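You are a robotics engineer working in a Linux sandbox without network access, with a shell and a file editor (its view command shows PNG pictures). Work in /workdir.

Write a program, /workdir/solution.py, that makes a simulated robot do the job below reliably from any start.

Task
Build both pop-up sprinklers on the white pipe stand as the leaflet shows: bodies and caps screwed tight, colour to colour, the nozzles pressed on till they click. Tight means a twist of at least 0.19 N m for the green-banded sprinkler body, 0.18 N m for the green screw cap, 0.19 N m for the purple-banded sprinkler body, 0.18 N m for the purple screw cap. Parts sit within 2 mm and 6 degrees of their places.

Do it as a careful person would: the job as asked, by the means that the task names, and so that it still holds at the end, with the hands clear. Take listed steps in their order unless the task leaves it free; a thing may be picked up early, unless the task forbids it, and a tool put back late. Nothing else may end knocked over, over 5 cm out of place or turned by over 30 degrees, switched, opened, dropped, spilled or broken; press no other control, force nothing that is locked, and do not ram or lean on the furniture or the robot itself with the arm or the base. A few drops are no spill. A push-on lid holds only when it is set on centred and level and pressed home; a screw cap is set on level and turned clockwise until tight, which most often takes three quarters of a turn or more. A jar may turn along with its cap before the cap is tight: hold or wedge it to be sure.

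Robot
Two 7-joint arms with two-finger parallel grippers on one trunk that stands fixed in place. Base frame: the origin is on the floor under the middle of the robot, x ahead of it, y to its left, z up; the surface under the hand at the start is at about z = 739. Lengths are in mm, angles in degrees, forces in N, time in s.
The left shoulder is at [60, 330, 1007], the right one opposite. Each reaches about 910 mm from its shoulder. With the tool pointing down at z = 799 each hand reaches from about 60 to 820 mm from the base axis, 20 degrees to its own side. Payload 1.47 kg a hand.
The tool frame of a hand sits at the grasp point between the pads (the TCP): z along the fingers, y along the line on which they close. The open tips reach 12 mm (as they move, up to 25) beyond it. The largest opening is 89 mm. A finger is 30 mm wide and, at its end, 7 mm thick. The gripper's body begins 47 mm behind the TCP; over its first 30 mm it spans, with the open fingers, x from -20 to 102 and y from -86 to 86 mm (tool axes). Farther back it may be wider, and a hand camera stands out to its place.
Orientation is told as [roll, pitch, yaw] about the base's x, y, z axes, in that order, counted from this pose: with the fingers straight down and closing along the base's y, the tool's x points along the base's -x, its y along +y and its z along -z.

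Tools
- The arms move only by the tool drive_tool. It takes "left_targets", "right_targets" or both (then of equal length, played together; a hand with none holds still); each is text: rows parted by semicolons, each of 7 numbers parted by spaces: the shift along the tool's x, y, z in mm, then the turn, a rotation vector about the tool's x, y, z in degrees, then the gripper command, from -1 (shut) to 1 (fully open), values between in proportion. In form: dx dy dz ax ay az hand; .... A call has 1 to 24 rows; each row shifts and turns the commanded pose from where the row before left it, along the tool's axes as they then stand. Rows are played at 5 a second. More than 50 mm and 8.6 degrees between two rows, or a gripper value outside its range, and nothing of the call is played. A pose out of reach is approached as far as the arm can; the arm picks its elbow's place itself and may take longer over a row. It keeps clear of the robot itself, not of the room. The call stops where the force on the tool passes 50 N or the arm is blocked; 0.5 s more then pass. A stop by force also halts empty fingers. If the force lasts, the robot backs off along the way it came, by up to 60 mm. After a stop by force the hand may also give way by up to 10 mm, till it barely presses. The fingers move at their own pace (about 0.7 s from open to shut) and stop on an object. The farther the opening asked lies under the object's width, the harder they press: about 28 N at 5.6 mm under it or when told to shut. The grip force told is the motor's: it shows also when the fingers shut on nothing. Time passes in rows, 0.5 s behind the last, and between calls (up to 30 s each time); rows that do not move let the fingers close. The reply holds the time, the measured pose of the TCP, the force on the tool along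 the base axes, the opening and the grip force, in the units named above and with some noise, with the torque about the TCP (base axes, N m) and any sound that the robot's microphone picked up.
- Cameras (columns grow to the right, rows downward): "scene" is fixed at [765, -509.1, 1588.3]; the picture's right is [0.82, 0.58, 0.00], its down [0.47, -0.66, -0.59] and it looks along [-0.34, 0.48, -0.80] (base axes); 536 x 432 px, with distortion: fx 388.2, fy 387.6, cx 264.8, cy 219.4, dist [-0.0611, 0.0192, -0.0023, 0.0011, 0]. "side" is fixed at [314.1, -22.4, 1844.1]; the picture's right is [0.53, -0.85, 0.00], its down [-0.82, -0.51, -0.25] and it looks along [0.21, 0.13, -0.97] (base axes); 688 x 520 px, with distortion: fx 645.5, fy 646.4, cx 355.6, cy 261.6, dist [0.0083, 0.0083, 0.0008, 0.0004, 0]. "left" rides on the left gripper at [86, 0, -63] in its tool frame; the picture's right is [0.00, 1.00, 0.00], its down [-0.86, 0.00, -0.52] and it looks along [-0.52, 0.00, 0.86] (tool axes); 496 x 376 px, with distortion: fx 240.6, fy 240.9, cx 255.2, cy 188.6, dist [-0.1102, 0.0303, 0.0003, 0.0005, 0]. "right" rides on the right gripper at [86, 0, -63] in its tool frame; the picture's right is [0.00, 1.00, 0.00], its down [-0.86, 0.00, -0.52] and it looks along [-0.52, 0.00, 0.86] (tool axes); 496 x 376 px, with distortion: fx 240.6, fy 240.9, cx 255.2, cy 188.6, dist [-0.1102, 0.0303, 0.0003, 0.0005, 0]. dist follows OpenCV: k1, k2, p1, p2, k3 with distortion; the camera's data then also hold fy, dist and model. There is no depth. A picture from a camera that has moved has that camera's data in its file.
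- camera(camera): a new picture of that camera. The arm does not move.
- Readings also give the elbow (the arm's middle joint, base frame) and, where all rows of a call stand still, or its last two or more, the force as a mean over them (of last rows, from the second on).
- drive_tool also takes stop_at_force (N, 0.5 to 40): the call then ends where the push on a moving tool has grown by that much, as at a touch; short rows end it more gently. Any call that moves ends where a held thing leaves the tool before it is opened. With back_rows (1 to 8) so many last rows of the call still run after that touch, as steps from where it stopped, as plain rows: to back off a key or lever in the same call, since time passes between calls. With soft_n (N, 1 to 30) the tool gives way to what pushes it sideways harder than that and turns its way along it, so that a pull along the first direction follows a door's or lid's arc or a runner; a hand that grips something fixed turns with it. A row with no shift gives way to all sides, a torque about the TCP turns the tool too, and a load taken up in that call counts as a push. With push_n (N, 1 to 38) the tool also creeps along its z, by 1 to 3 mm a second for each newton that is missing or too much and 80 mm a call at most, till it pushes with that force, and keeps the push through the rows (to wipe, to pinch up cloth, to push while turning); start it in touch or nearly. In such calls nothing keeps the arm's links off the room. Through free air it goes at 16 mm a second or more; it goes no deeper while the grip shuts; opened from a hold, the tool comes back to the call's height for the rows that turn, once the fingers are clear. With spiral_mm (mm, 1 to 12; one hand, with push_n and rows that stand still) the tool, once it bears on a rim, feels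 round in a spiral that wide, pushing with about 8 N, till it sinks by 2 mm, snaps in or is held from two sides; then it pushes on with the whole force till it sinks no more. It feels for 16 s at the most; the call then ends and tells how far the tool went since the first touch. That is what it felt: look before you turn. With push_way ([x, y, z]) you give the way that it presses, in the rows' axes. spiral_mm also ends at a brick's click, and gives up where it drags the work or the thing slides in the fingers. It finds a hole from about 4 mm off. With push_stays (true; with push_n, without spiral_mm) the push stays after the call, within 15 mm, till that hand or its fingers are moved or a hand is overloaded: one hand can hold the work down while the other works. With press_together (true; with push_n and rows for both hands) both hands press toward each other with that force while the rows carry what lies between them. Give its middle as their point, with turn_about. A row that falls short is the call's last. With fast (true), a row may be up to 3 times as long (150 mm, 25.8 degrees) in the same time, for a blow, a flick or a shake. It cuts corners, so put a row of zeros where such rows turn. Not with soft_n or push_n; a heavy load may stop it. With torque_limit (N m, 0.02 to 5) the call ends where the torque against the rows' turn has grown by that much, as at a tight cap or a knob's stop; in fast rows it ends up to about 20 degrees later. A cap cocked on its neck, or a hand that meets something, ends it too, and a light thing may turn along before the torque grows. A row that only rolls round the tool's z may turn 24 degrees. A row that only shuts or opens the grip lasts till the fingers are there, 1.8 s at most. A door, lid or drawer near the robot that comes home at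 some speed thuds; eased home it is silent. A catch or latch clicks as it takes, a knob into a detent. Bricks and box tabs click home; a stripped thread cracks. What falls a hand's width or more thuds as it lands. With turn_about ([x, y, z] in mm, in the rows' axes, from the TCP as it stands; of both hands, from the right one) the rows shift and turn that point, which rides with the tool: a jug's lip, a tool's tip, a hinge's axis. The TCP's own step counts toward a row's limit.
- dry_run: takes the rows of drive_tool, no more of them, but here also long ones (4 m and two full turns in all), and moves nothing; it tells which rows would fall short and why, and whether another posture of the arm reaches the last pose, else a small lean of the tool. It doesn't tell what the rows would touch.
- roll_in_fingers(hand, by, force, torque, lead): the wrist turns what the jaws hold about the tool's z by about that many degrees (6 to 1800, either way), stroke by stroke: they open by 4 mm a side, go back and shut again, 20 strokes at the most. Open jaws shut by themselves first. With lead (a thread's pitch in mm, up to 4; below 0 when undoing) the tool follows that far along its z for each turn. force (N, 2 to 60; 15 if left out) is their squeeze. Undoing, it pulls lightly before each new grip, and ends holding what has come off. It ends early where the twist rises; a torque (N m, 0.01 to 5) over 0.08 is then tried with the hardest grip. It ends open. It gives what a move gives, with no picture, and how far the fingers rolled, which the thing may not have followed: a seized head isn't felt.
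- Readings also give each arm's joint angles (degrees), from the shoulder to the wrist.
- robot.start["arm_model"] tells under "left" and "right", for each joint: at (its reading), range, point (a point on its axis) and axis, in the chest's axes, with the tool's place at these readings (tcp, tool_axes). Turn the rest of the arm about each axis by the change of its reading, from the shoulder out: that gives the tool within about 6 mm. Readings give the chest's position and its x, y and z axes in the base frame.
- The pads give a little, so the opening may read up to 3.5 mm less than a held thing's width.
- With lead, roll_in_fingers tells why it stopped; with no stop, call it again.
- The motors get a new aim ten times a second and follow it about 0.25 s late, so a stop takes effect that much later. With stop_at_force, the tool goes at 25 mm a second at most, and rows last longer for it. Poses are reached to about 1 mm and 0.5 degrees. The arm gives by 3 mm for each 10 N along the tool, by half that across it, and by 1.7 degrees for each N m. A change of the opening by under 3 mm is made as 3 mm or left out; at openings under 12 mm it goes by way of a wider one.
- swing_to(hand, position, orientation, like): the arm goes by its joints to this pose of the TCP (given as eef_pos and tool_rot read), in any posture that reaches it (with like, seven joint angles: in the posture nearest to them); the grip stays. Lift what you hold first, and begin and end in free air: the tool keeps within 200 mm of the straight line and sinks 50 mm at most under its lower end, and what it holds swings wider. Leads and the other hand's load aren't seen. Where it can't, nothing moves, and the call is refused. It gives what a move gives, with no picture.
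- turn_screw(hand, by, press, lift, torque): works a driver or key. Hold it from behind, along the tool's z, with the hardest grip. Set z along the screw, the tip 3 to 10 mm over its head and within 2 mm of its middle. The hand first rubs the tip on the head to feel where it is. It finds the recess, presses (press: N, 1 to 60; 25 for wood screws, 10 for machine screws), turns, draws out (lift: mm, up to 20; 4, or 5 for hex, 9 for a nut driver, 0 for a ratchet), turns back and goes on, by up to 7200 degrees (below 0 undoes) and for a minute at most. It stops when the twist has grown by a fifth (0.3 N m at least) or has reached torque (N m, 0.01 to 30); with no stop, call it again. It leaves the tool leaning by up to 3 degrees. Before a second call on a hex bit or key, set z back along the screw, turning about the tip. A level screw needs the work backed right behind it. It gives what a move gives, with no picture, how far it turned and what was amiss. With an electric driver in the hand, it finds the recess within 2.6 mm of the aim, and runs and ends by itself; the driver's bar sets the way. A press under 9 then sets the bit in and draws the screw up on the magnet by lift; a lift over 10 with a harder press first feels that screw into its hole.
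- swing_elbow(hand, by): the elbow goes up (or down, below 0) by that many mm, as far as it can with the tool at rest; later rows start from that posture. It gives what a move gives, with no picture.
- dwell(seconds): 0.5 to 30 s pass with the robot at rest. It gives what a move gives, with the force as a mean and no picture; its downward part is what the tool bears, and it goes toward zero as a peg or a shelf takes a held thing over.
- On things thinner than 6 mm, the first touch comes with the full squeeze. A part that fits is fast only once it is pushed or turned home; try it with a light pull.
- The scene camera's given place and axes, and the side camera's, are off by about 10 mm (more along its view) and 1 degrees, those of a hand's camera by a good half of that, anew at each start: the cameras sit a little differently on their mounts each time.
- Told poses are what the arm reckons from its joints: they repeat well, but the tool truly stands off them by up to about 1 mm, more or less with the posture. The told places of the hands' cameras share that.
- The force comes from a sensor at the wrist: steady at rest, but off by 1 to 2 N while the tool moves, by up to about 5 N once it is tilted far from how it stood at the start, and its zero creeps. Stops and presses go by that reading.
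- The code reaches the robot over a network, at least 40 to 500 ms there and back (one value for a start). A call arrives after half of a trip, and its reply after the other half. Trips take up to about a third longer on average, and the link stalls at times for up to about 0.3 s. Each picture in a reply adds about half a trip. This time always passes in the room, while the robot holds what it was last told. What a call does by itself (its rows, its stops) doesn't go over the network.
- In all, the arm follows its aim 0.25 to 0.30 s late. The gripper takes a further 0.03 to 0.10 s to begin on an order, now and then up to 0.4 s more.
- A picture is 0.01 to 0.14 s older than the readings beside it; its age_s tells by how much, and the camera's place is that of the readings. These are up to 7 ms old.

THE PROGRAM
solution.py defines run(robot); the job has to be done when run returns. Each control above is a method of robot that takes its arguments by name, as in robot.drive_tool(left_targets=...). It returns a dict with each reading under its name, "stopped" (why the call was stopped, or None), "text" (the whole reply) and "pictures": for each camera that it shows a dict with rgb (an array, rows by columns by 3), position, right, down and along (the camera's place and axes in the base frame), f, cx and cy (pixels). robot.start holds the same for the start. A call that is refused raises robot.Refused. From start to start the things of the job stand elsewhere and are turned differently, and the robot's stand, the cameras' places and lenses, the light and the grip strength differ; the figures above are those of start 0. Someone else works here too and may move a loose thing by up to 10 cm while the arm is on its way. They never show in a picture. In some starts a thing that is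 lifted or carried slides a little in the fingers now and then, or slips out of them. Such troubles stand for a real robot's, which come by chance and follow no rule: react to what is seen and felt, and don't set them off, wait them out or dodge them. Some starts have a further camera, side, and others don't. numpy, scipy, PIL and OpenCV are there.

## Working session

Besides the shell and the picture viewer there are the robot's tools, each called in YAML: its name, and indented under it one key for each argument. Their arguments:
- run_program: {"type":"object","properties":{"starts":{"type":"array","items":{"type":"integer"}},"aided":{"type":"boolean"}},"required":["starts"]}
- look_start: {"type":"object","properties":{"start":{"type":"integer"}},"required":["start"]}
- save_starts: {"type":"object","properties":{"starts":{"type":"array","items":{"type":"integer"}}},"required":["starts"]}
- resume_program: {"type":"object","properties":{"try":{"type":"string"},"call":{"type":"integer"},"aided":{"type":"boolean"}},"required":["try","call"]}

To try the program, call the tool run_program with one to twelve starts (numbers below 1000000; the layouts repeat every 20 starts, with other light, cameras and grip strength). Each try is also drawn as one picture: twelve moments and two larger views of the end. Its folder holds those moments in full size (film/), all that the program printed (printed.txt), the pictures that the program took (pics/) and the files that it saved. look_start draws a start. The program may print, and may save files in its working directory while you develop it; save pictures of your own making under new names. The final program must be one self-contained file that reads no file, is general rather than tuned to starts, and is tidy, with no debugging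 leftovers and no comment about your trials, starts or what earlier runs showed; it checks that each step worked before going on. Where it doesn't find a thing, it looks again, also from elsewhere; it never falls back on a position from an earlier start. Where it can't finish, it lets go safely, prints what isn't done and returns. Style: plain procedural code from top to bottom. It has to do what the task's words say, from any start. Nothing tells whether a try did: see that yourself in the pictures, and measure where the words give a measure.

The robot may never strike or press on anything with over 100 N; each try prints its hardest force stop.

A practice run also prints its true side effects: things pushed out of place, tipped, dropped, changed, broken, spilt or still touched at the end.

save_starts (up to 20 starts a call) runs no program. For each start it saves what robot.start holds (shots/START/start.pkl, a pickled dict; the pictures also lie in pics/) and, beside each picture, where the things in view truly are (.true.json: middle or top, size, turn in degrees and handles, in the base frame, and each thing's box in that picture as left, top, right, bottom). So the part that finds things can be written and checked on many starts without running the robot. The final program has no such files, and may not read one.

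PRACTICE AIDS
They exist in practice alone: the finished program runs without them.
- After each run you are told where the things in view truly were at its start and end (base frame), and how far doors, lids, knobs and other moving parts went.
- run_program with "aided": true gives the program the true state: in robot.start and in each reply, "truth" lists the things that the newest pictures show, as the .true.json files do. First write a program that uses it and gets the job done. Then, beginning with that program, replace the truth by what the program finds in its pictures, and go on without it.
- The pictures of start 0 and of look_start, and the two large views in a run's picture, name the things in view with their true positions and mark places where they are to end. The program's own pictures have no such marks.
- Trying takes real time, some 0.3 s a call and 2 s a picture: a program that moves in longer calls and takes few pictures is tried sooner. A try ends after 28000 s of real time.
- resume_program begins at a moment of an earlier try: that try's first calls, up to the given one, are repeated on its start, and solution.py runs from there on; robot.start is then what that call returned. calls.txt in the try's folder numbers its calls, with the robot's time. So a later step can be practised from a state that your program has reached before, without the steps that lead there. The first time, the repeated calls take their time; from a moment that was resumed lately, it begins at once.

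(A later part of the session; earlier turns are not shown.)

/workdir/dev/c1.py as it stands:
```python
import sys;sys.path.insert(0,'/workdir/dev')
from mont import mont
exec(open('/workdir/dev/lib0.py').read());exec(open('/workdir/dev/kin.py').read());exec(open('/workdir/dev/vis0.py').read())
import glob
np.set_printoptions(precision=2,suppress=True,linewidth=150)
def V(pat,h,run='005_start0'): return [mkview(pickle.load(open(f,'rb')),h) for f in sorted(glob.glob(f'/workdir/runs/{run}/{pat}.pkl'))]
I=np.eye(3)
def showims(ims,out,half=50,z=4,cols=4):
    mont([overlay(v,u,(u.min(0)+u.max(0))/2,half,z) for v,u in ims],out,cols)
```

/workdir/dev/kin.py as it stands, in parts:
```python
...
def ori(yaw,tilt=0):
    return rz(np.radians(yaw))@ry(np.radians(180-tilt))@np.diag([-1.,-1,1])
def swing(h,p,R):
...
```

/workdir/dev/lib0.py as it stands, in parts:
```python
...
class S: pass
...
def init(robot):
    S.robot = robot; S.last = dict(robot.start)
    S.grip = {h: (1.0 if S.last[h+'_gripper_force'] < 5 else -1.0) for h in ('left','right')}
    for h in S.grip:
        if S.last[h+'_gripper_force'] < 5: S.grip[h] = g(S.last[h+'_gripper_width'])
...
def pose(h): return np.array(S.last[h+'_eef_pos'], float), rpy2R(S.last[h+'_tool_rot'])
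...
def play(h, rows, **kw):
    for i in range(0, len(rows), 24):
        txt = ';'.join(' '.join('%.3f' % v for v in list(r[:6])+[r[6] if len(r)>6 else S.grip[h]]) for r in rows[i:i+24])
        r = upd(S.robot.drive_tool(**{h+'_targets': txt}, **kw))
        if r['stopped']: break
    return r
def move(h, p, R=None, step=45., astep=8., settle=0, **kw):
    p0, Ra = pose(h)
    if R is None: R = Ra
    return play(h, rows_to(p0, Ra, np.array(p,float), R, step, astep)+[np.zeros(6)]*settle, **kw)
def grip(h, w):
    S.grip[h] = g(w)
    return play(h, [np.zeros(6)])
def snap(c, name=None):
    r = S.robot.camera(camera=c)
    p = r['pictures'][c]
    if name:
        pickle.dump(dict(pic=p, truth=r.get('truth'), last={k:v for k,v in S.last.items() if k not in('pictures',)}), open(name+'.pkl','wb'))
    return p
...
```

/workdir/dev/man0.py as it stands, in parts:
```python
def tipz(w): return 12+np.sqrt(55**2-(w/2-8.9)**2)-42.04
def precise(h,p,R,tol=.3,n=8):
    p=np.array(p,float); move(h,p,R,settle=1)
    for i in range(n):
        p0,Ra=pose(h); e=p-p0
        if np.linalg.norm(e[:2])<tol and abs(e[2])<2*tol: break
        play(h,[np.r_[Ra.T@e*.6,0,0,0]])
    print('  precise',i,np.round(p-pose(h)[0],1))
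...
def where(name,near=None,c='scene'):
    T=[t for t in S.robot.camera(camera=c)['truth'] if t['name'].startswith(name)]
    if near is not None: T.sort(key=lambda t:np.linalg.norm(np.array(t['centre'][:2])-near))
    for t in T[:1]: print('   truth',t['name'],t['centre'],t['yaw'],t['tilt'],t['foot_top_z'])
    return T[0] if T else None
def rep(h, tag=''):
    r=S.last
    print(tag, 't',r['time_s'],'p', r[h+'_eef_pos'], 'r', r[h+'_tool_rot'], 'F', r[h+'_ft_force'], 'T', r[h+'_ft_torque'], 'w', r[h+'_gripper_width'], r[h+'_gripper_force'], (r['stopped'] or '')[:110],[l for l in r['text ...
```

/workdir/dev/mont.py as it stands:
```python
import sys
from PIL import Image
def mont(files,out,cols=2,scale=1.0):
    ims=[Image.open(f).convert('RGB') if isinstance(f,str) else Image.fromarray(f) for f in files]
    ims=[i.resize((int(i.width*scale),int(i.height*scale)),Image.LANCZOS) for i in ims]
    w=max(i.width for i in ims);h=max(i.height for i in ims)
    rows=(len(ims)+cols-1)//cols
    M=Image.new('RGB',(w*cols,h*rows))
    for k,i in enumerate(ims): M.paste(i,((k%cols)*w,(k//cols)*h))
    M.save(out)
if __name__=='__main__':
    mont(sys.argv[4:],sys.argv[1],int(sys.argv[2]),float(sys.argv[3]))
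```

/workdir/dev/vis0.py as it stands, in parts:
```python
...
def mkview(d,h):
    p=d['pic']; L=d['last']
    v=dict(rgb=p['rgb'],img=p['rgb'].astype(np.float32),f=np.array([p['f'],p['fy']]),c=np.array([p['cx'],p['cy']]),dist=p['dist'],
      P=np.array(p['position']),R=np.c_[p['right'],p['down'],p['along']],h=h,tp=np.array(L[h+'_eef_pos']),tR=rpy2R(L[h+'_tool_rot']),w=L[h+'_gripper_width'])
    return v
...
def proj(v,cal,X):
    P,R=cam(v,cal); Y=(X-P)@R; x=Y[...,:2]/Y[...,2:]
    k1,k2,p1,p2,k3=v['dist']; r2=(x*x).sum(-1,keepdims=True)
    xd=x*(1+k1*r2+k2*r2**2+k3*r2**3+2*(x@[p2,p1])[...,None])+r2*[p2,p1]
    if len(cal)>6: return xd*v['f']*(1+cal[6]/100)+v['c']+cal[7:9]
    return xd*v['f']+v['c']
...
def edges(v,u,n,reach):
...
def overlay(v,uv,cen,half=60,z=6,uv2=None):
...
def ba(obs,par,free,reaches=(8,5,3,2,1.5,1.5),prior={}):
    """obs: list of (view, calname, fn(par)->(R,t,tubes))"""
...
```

```bash
cd /workdir; cd runs/008*; head -24 printed.txt
```

```text
open t 63.6 p [492.3, 141.9, 869.0] r [0.1, 0.0, 12.5] F [-0.1, -0.3, -0.1] T [0.05, -0.03, -0.01] w 50.3 0.0  
   truth green-banded sprinkler body [491.0, 142.0, 827.0] -154.0 0 [785.0, 870.0]
back t 67.1 p [492.6, 141.4, 866.2] r [0.0, 0.0, -53.4] F [0.0, -0.2, -0.1] T [0.05, -0.01, -0.01] w 50.3 0.1  
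shut t 68.1 p [491.8, 140.9, 866.5] r [0.0, 0.0, -53.7] F [-1.9, -0.6, 0.3] T [-0.02, -0.01, 0.02] w 36.7 27.7  
turn t 69.5 p [491.6, 140.8, 866.4] r [-0.1, -0.1, -95.6] F [-5.6, -0.8, 5.8] T [0.03, 0.07, 0.04] w 36.7 27.7  
turn t 70.7 p [491.8, 141.2, 866.3] r [-0.1, -0.3, -137.7] F [-6.4, 1.5, 6.2] T [0.0, 0.04, 0.04] w 36.7 27.7  
turn t 71.9 p [491.6, 141.6, 865.7] r [0.1, -0.1, -179.6] F [-5.8, 1.8, 6.2] T [0.06, 0.04, 0.04] w 36.7 27.7  
turn t 73.2 p [491.6, 142.1, 865.4] r [0.1, 0.0, 138.7] F [-5.3, 1.3, 6.0] T [0.04, 0.11, 0.03] w 36.7 27.7  
turn t 74.4 p [492.0, 142.4, 865.2] r [0.1, 0.1, 96.3] F [-4.6, 1.1, 4.6] T [-0.04, 0.06, 0.03] w 36.7 28.2  
turn t 75.6 p [492.5, 142.3, 865.0] r [0.1, 0.1, 54.5] F [-3.1, 1.8, 3.8] T [0.0, -0.02, 0.03] w 36.7 27.8  
turn t 76.9 p [492.8, 142.1, 864.8] r [0.1, 0.1, 12.6] F [-3.5, 1.4, 6.2] T [0.23, 0.16, 0.03] w 36.7 27.9  
   truth green-banded sprinkler body [492.0, 142.0, 826.0] -88.0 0 [783.0, 868.0]
   truth white pipe stand [519.0, 86.0, 765.0] -78.0 0 [739.0, 792.0]
open t 78.5 p [492.7, 142.1, 864.8] r [0.0, -0.1, 12.4] F [0.1, 0.0, -0.1] T [0.0, 0.01, -0.01] w 49.6 0.1  
   truth green-banded sprinkler body [492.0, 142.0, 826.0] -88.0 0 [783.0, 868.0]
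back t 82.0 p [492.0, 141.6, 862.2] r [0.1, 0.0, -53.6] F [-0.2, 0.3, -0.3] T [-0.05, -0.02, -0.01] w 49.6 0.1  
shut t 83.5 p [492.3, 141.5, 862.3] r [0.1, 0.0, -53.7] F [-0.2, -0.1, 0.2] T [0.02, 0.0, -0.01] w 37.2 28.0  
turn t 84.7 p [492.0, 141.4, 862.1] r [0.0, 0.0, -95.8] F [-3.0, 1.2, 5.7] T [0.08, 0.05, 0.04] w 37.2 27.9  
turn t 86.0 p [491.6, 141.6, 861.9] r [0.0, 0.0, -137.7] F [-4.9, 0.9, 6.7] T [0.02, 0.04, 0.03] w 37.2 27.6  
turn t 87.2 p [491.5, 142.0, 861.7] r [0.0, 0.0, -179.4] F [-3.5, 2.3, 5.0] T [0.01, 0.06, 0.03] w 37.2 27.5  
turn t 88.4 p [491.8, 142.1, 861.5] r [0.1, -0.1, 138.6] F [-4.8, 2.9, 7.2] T [-0.02, 0.02, 0.03] w 37.2 27.2  
turn t 89.7 p [492.2, 142.2, 861.3] r [0.1, 0.0, 96.2] F [-3.9, 2.8, 4.8] T [-0.06, -0.01, 0.04] w 37.2 28.3  
turn t 90.9 p [492.3, 142.4, 861.0] r [0.0, 0.1, 54.5] F [-1.9, 3.2, 6.5] T [0.21, 0.23, 0.04] w 37.2 27.9  
turn t 92.2 p [492.5, 142.0, 860.8] r [0.1, 0.1, 12.5] F [-2.0, 2.7, 6.0] T [0.29, 0.22, 0.04] w 37.2 27.7  
```

```bash
cd /workdir && cat > dev/f1.py <<'E'
exec(open('/workdir/dev/c1.py').read());exec(open('/workdir/dev/man0.py').read())
par=pickle.load(open('/workdir/dev/par2.pkl','rb'))
ims=[]
for pat,h,c,cen in (('fing_left_88','left','L',(100,310)),('fing_right_88','right','R',(410,310)),('fing_left_50','left','L',(160,300)),('fing_right_20','right','R',(300,300))):
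    v=V(pat,h)[0]; w=v['w']; X=[]
    segs=[((15,1,0),(15,7,0)),((15,7,0),(15,7,-20)),((15,0,-1),(-15,0,-1)),((-15,0,-1),(-15,0,-35))]
    for s in(1,-1):
        for a,b in segs: X.append((np.linspace(a,b,8)+[0,w/2,tipz(w)])*[1,s,1])
    X=np.vstack(X)@v['tR'].T+v['tp']
    v['rgb']=(255*(v['rgb']/255)**.55).astype(np.uint8)
    ims.append(overlay(v,proj(v,par[c],X),cen,80,5))
mont(ims,'/workdir/v/a.png',2)
E
python3 dev/f1.py
```

```text
(no output)
```

View /workdir/v/a.png

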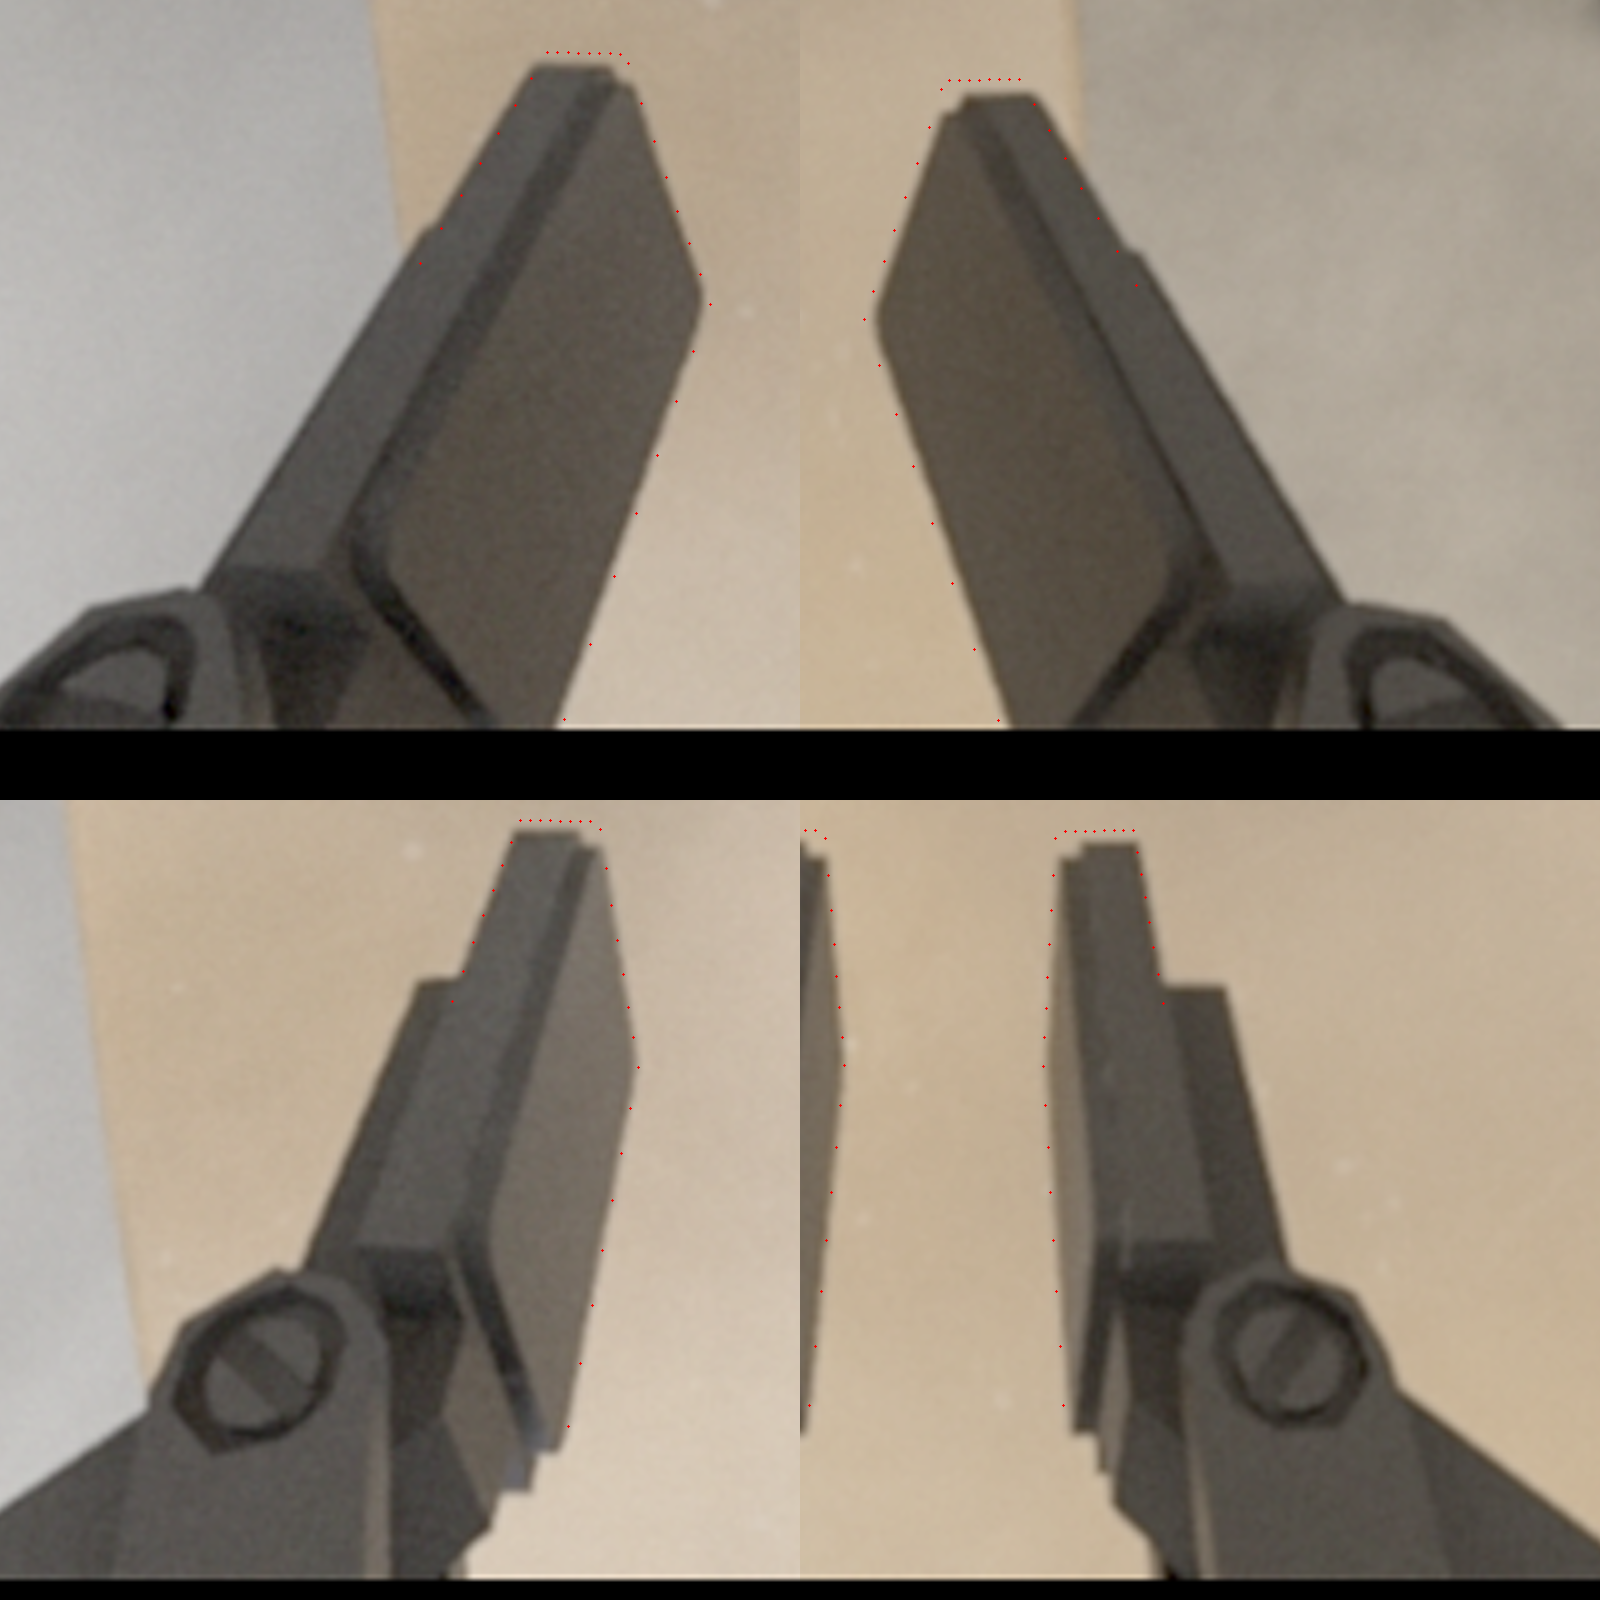

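```bash
cd /workdir && cat > dev/f2.py <<'E'
exec(open('/workdir/dev/c1.py').read());exec(open('/workdir/dev/man0.py').read())
par=pickle.load(open('/workdir/dev/par2.pkl','rb'))
def fpts(v,d):
    w=v['w'];X=[];T=[]
    segs=[((13,2.5,d[0]),(13,6,d[0]),5),((d[7],d[1],-4),(d[7],d[1],-14),8),((9,d[2],d[3]),(-9,d[2],d[3]),10),((d[4],d[2],-7),(d[4],d[2],-28),14)]
    if w<55: segs+=[((7,8.8,d[5]),(7,11.5,d[5]),3),((d[8],d[6],-18),(d[8],d[6],-33),10)]
    for s in(1,-1):
        for a,b,n in segs: X.append((np.linspace(a,b,n)+[0,w/2,tipz(w)])*[1,s,1]); T.append(np.tile((np.array(b)-a)*[1,s,1]*.01,(n,1)))
    return np.vstack(X)@v['tR'].T+v['tp'],np.vstack(T)@v['tR'].T
def fit(vs,get,x0,prior):
    x=np.array(x0,float)
    for reach in(12,12,8,6,4,3,2,2):
        cor=[]
        for v in vs:
            c,d=get(v,x);X,T=fpts(v,d);u=proj(v,c,X);t=proj(v,c,X+T)-u;n=np.c_[t[:,1],-t[:,0]]/np.linalg.norm(t,axis=1)[:,None]
            off,g=edges(v,u,n,reach); cor.append((u+off[:,None]*n,n,(g>8)&(u[:,1]<372)))
        def res(x):
            return np.concatenate([((proj(v,get(v,x)[0],fpts(v,get(v,x)[1])[0])-q)*n).sum(1)*ok for v,(q,n,ok) in zip(vs,cor)]+[(x-x0)/prior])
        r=least_squares(res,x,loss='cauchy',f_scale=reach/4);x=r.x
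    return x,np.sqrt((r.fun**2).mean()),np.sqrt(np.diag(np.linalg.inv(r.jac.T@r.jac)))*.3
VS={h:[v for v in V(f'fing_{h}_*',h) if v['w']>5] for h in('left','right')}
C={'left':par['L'],'right':par['R']}
d0=np.array([-.5,7,0,-1.5,-14,-14,13,15,7.])
D={}
for k,vs in (('left',VS['left']),('right',VS['right']),('both',VS['left']+VS['right'])):
    D[k],e,_=fit(vs,lambda v,x:(C[v['h']],x),d0,50);print(k,D[k],e)
for h,o in(('left','right'),('right','left')):
    print(h,C[h])
    for sel in ([88],[88,20],[88,50,20],[88,70,50,34,20]):
        vs=[v for v in VS[h] if int(v['w']) in sel]
        x,e,s=fit(vs,lambda v,x:(x,D[o]),np.zeros(6),np.array([10,10,20,1,1,1]))
        v=vs[0];X=np.array([[0,0,20],[0,0,60],[0,0,150],[-100,0,300]])@v['tR'].T+v['tp']
        print('  ',sel,x,round(e,2),s,'px',(proj(v,x,X)-proj(v,C[h],X)).ravel())
E
python3 dev/f2.py
```

```text
left [  1.21   6.69  -0.03  -1.46 -13.93 -10.29  13.53  16.44   8.78] 0.3361231585933087
right [  0.86   7.04   0.16  -1.35 -14.35 -10.44  14.4   15.87   6.72] 0.41627324804974847
both [  1.01   6.8    0.04  -1.43 -14.08 -10.38  13.85  16.24   8.06] 0.40128736716625935
left [-2.78  2.72 10.01  0.02  0.26 -0.19]
   [88] [-2.64  2.65 10.1  -0.08  0.11 -0.16] 0.21 [0.41 0.32 0.15 0.21 0.18 0.08] px [ 0.29 -0.21  0.35 -0.27  0.41 -0.35  0.5  -0.36]
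   [88, 20] [-2.81  2.55 10.02 -0.14  0.2  -0.18] 0.31 [0.19 0.3  0.15 0.19 0.09 0.04] px [ 0.29 -0.3   0.28 -0.36  0.27 -0.48  0.26 -0.56]
   [88, 50, 20] [-2.89  3.19  9.67  0.21  0.23 -0.19] 0.31 [0.17 0.26 0.12 0.16 0.09 0.04] px [ 0.31 -0.36  0.26  0.    0.21  0.4   0.16  0.57]
   [88, 70, 50, 34, 20] [-2.93  3.35  9.49  0.3   0.25 -0.2 ] 0.3 [0.13 0.23 0.1  0.14 0.06 0.03] px [ 0.31 -0.45  0.25  0.07  0.18  0.62  0.11  0.83]
right [ 2.45 -0.66  5.47  0.23  0.39 -0.11]
   [88] [ 2.42 -0.57  5.72  0.44  0.32 -0.15] 0.34 [0.51 0.43 0.2  0.27 0.22 0.1 ] px [0.27 0.9  0.32 0.78 0.36 0.78 0.33 0.84]
   [88, 20] [ 1.75 -1.11  5.97  0.05  0.6  -0.28] 0.22 [0.13 0.27 0.13 0.16 0.07 0.04] px [ 0.44  0.49  0.24  0.07  0.01 -0.36 -0.39 -0.5 ]
   [88, 50, 20] [ 1.77 -1.17  5.91  0.02  0.59 -0.26] 0.21 [0.12 0.24 0.11 0.14 0.06 0.03] px [ 0.45  0.45  0.24  0.04 -0.01 -0.41 -0.39 -0.59]
   [88, 70, 50, 34, 20] [ 1.94 -1.03  5.8   0.11  0.53 -0.21] 0.23 [0.1  0.21 0.1  0.12 0.05 0.03] px [ 0.42  0.47  0.25  0.15  0.06 -0.17 -0.23 -0.3 ]
```

```bash
cd /workdir && tail -3 runs/008_start0/calls.txt; cat >> dev/man0.py <<'E'
CAL=dict(left=[-2.78,2.72,10.01,0.02,0.26,-0.19],right=[2.45,-0.66,5.47,0.23,0.39,-0.11])
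def see(h,name,t0,tubes,reaches=(5,4,3,2,1.5)):
    p=snap(h,name); v=mkview(dict(pic=p,last=S.last),h)
    par,ims,st=ba([(v,'C',lambda p:(np.eye(3),np.r_[p['t'],t0[2]],tubes))],dict(C=CAL[h],t=t0[:2]),['t'],reaches)
    u=ims[0][1]; cv2.imwrite(name+'_fit.png',overlay(v,u,(u.min(0)+u.max(0))/2,75,3)[...,::-1])
    print('   see',name,np.round(t0[:2],1),np.round(par['t'],2),np.round(st[0,:2],2)); return par['t']
def pick2(h,name,tubes,zt,w,yaw,hi,near=None,opening=None):
    for k in range(3):
        t=where(name,near); xy=np.array(t['centre'][:2]); R=ori(yaw,0)
        swing(h,np.r_[xy,hi],R); grip(h,opening or w+22); move(h,np.r_[xy,t['foot_top_z'][1]+32],R,settle=1)
        if np.linalg.norm(np.array(where(name,near,h)['centre'][:2])-xy)<2: break
    xy=see(h,name.replace(' ','_'),np.r_[xy,739],tubes,(2,1.5))
    p=np.r_[xy,739+zt+tipz(w)]; precise(h,p,R); grip(h,w+5); grip(h,0); rep(h,'gripped')
    p0,Ra=pose(h); off=Ra.T@(np.r_[xy,739]-p0); print('   off',off.round(2))
    move(h,p+[0,0,15],step=5); move(h,[p[0],p[1],hi]); return off
def present(h,off,G,ztop,tubes,name,yaw,hi,gap=22):
    R=ori(yaw,0); p=np.r_[G,ztop+gap]-R@off
    swing(h,np.r_[p[:2],max(hi,p[2])],R); move(h,p,R,settle=1)
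    G=see(h,name,np.r_[G,ztop],tubes)
    precise(h,np.r_[G,ztop+2]-R@off,R); return G,R
def lower(h,off,G,z,R,f=4,step=2):
    r=move(h,np.r_[G,z]-R@off,R,step=step,stop_at_force=f); rep(h,'lower'); p0,Ra=pose(h); b=p0+Ra@off
    print('   bottom at',np.round(b[:2]-G,1),round(b[2]-739,1)); return r
E
cat > dev/e7.py <<'E'
def run(robot):
    init(robot); h='left'; Z=739
    grip(h,60); move(h,pose(h)[0]+[0,0,120])
    G=np.array([493,145.]); BT=[(18.4,16.5,-30,0)]
    off=pick2(h,'short riser stem',[(15,0,1,3),(8.3,0,3,92),(7,4.8,92,99)],80,17,-14,1000)
    G,R=present(h,off,G,Z+127,BT,'bodytop',-23,1000)
    lower(h,off,G,Z+45,R,step=4); grip(h,40); move(h,pose(h)[0]+[0,0,25]); t=where('short riser stem',c=h); snap(h,'stem_in'); move(h,pose(h)[0]+[0,0,60])
    top=t['foot_top_z'][1]; ST=[(8.3,0,-15,-7),(7,4.8,-7,0)]
    off=pick2(h,'short riser spring',[(11.2,9.4,58.5,59.5)],52,22,-10,1000)
    G2,R=present(h,off,G,top,ST,'stemtop',-23,1000)
    lower(h,off,G2,top-20,R); lower(h,off,G2,Z+127+2-52,R,step=4);  grip(h,40); move(h,pose(h)[0]+[0,0,35]); where('short riser spring',c=h); snap(h,'spring_in'); move(h,pose(h)[0]+[0,0,40])
    off=pick2(h,'wiper seal',[(18,0,6,8),(12,8.9,8,14)],9,24,60,960,[710,201],50)
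    G2,R=present(h,off,G,top,ST,'stemtop2',-23,960)
    lower(h,off,G2,top-14,R); lower(h,off,G,Z+116,R); grip(h,45); move(h,pose(h)[0]+[0,0,35]); where('wiper',G,c=h); snap(h,'seal_in'); move(h,pose(h)[0]+[0,0,20])
    off=pick2(h,'green screw',[(22.75,0,.5,15.8),(21.06,12.53,17.9,18)],3,46,0,960)
    G2,R=present(h,off,G,top,ST,'stemtop3',127,960,30)
    lower(h,off,G,Z+110,R); 
    for i in range(7):
        r=play(h,[np.r_[0,0,0,0,0,14]]*3,push_n=6,torque_limit=0.1); rep(h,'turn')
        if r['stopped']: break
    where('green screw'); where('white')
E
cat dev/lib0.py dev/kin.py dev/vis0.py dev/man0.py dev/e7.py > solution.py
```

```text
95 119.3 s drive_tool
96 119.4 s camera
97 119.5 s camera
```

resume_program:
  try: "008_start0"
  call: 95
  aided: true

```text
start 0: the program ran to its end; ended at 268 s after 147 calls; force stops 0; side effects: pu short cap is still touched; picture: runs/009_start0/film.png
truly, at the start (base frame, mm): white pipe stand middle [520.0, 86.0, 765.0], turned -78.0 degrees; short riser stem middle [349.0, 259.0, 788.0], turned 155.0 degrees; short riser spring middle [328.0, 456.0, 769.0], turned -28.0 degrees; wiper seal middle [710.0, 201.0, 746.0], turned 146.0 degrees; nozzle filter middle [518.0, 261.0, 750.0], turned -48.0 degrees; tall riser stem middle [687.0, -39.0, 806.0], turned 101.0 degrees; tall riser spring middle [423.0, -285.0, 798.0], turned -108.0 degrees; wiper seal middle [770.0, -220.0, 746.0], turned 34.0 degrees; nozzle filter middle [553.0, -313.0, 750.0], turned 98.0 degrees; green-banded sprinkler body middle [583.0, 440.0, 758.0], turned 14.0 degrees; green screw cap middle [363.0, 69.0, 748.0], turned 111.0 degrees; yellow spray nozzle middle [720.0, 87.0, 747.0], turned 92.0 degrees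; purple-banded sprinkler body middle [590.0, -125.0, 758.0], turned -12.0 degrees; purple screw cap middle [595.0, -238.0, 748.0], turned 77.0 degrees; red spray nozzle middle [375.0, -52.0, 747.0], turned 107.0 degrees; wooden parts holder middle [379.0, 420.0, 758.0], turned -84.0 degrees
truly, at the end (base frame, mm): white pipe stand middle [520.0, 89.0, 765.0], turned -78.0 degrees; short riser stem middle [492.0, 145.0, 847.0], turned -131.0 degrees; short riser spring middle [491.0, 145.0, 831.0], turned 30.0 degrees; wiper seal middle [492.0, 146.0, 890.0], turned 133.0 degrees; nozzle filter middle [518.0, 261.0, 750.0], turned -48.0 degrees; tall riser stem middle [687.0, -39.0, 806.0], turned 101.0 degrees; tall riser spring middle [423.0, -285.0, 798.0], turned -108.0 degrees; wiper seal middle [770.0, -220.0, 746.0], turned 34.0 degrees; nozzle filter middle [553.0, -313.0, 750.0], turned 98.0 degrees; green-banded sprinkler body middle [493.0, 145.0, 823.0], turned 140.0 degrees; green screw cap middle [492.0, 146.0, 890.0], turned -62.0 degrees; yellow spray nozzle middle [720.0, 87.0, 747.0], turned 92.0 degrees; purple-banded sprinkler body middle [590.0, -125.0, 758.0], turned -12.0 degrees; purple screw cap middle [595.0, -238.0, 748.0], turned 77.0 degrees; red spray nozzle middle [375.0, -52.0, 747.0], turned 107.0 degrees; wooden parts holder middle [379.0, 420.0, 758.0], turned -84.0 degrees
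3.4] r [-0.3, -0.1, -119.9] F [-0.3, -0.4, 0.3] T [0.06, -0.04, -0.01] w 24.0 27.5  
   off [ 0.43  0.38 34.4 ]
   see stemtop2 [492.7 145. ] [491.76 145.53] [0.49 0.63]
  precise 7 [-0.1 -0.6  0.3]
lower t 223.1 p [492.0, 145.4, 920.5] r [0.2, 0.0, 156.9] F [0.0, -0.7, 0.4] T [0.0, -0.03, 0.0] w 23.1 28.0 stopped in row 8 (left hand): the force on the tool changed by as much as was asked; the commanded pose now li 
   bottom at [ 0.4 -0.8] 147.1
lower t 224.3 p [492.0, 145.4, 920.2] r [0.2, -0.1, 156.9] F [0.3, -0.1, 0.0] T [0.02, 0.05, 0.0] w 23.1 28.1 stopped in row 3 (left hand): the force on the tool changed by as much as was asked; the commanded pose now li 
   bottom at [-0.6 -0.2] 146.8
   truth wiper seal [493.0, 145.0, 893.0] 53.0 0 [885.0, 900.0]
   truth green screw cap [363.0, 69.0, 748.0] 111.0 0 [739.0, 757.0]
   truth green screw cap [363.0, 69.0, 748.0] 111.0 0 [739.0, 757.0]
   see green_screw [363.  69.] [362.24  68.46] [0.16 0.87]
  precise 7 [-0.2 -0.1  0.5]
gripped t 241.3 p [362.6, 68.8, 764.7] r [0.2, -0.1, -179.8] F [0.4, -0.2, -0.3] T [0.03, 0.06, 0.0] w 45.2 27.9  
   off [-0.32  0.25 25.7 ]
posture differs [ 39.   1. -16. 117.   0.  62. 150.] [27.8, 0.6, -4.7, 117.4, 0.0, 62.0, 149.9]
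   see stemtop3 [492.7 145. ] [490.88 146.18] [0.76 0.4 ]
  precise 7 [-0.   0.1  0.3]
lower t 258.5 p [491.2, 146.3, 909.2] r [-0.1, 0.0, -52.8] F [0.2, 0.0, 0.8] T [0.01, -0.01, -0.01] w 44.4 25.8 stopped in row 10 (left hand): the force on the tool changed by as much as was asked; the commanded pose now l 
   bottom at [-1.2  1.1] 144.5
turn t 259.7 p [492.0, 145.7, 908.3] r [0.3, -0.2, -95.3] F [0.9, -0.7, 4.2] T [-0.01, 0.03, 0.0] w 44.4 25.7  
turn t 261.4 p [492.3, 145.2, 908.2] r [0.1, -0.1, -137.3] F [-0.2, -0.6, 6.1] T [0.04, -0.02, 0.0] w 44.4 26.1  
turn t 263.0 p [491.7, 145.4, 908.2] r [0.1, 0.4, -179.1] F [0.8, -1.2, 5.6] T [0.0, -0.02, 0.02] w 44.4 26.0  
turn t 264.2 p [491.9, 145.0, 908.0] r [-0.1, 0.2, 138.8] F [0.7, -1.0, 5.5] T [0.05, 0.03, 0.01] w 44.4 25.9  
turn t 265.8 p [491.9, 145.0, 907.4] r [-0.3, 0.2, 96.8] F [1.0, -0.9, 5.6] T [-0.01, 0.02, 0.02] w 44.4 26.3  
turn t 267.1 p [491.9, 145.4, 907.2] r [-0.3, 0.1, 55.1] F [0.1, -1.4, 5.9] T [0.03, -0.01, 0.02] w 44.4 25.6  
turn t 268.3 p [491.8, 145.8, 906.7] r [-0.1, -0.3, 13.0] F [0.9, -0.6, 5.0] T [0.01, 0.01, 0.01] w 44.4 26.3  
   truth green screw cap [492.0, 146.0, 890.0] -62.0 0 [881.0, 899.0]
   truth white pipe stand [520.0, 89.0, 765.0] -78.0 0 [739.0, 792.0]
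```

```bash
cd /workdir; cd runs/009*; head -n -20 printed.txt | sed 's/stopped in row.*/STOP/'; python3 ../../dev/mont.py ../../v/a.png 4 1 *_fit.png; tail -1 calls.txt
```

```text
   truth short riser stem [349.0, 259.0, 788.0] 155.0 0 [739.0, 838.0]
   truth short riser stem [349.0, 259.0, 788.0] 155.0 0 [739.0, 838.0]
   see short_riser_stem [349. 259.] [349.12 258.42] [0.36 0.85]
  precise 7 [ 1.  -0.5 -0.5]
gripped t 136.9 p [348.6, 258.6, 843.9] r [-0.2, 0.1, 166.0] F [0.1, -0.1, 0.1] T [0.03, 0.01, 0.0] w 16.8 27.9  
   off [  0.36   0.42 104.9 ]
   see bodytop [493. 145.] [492.75 145.03] [0.5  0.49]
  precise 7 [ 0.1 -0.2  0.1]
lower t 154.8 p [492.8, 145.8, 902.0] r [0.1, 0.2, 157.0] F [0.0, -0.1, 0.0] T [0.01, -0.03, 0.0] w 16.8 27.5 STOP
   bottom at [ 0.5 -0.1] 58.1
   truth short riser stem [492.0, 145.0, 847.0] 146.0 0 [797.0, 896.0]
   truth short riser spring [328.0, 456.0, 769.0] -28.0 0 [739.0, 798.0]
   truth short riser spring [328.0, 456.0, 769.0] -28.0 0 [739.0, 798.0]
   see short_riser_spring [328. 456.] [328.8 456. ] [0.34 0.93]
  precise 0 [ 0.2 -0.2 -0.2]
gripped t 167.2 p [328.6, 456.2, 816.1] r [0.0, -0.2, 170.3] F [-0.2, 0.1, -0.3] T [0.0, -0.02, 0.0] w 22.8 27.9  
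   off [ 0.5   0.17 77.1 ]
   see stemtop [492.7 145. ] [492.26 144.97] [0.51 0.6 ]
  precise 7 [-0.5 -0.2  0.8]
lower t 184.7 p [492.3, 145.5, 953.3] r [-0.1, 0.0, 157.1] F [-0.1, -0.3, -0.2] T [0.06, -0.01, 0.0] w 22.4 27.9  
   bottom at [0.5 0.3] 137.2
lower t 188.7 p [492.2, 145.9, 892.5] r [-0.1, 0.0, 157.1] F [-0.2, 0.1, -0.1] T [-0.01, -0.02, 0.01] w 22.4 28.0  
   bottom at [0.4 0.7] 76.4
   truth short riser spring [492.0, 146.0, 831.0] -53.0 0 [801.0, 860.0]
   truth wiper seal [710.0, 201.0, 746.0] 146.0 0 [739.0, 753.0]
   truth wiper seal [710.0, 201.0, 746.0] 146.0 0 [739.0, 753.0]
   see wiper_seal [710. 201.] [709.96 201.12] [0.22 0.84]
  precise 7 [ 0.4  0.2 -0.4]
gripped t 206.6 p [709.6, 200.9, 773.4] r [-0.3, -0.1, -119.9] F [-0.3, -0.4, 0.3] T [0.06, -0.04, -0.01] w 24.0 27.5  
   off [ 0.43  0.38 34.4 ]
   see stemtop2 [492.7 145. ] [491.76 145.53] [0.49 0.63]
  precise 7 [-0.1 -0.6  0.3]
lower t 223.1 p [492.0, 145.4, 920.5] r [0.2, 0.0, 156.9] F [0.0, -0.7, 0.4] T [0.0, -0.03, 0.0] w 23.1 28.0 STOP
   bottom at [ 0.4 -0.8] 147.1
lower t 224.3 p [492.0, 145.4, 920.2] r [0.2, -0.1, 156.9] F [0.3, -0.1, 0.0] T [0.02, 0.05, 0.0] w 23.1 28.1 STOP
   bottom at [-0.6 -0.2] 146.8
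   truth wiper seal [493.0, 145.0, 893.0] 53.0 0 [885.0, 900.0]
242 268.4 s camera
```

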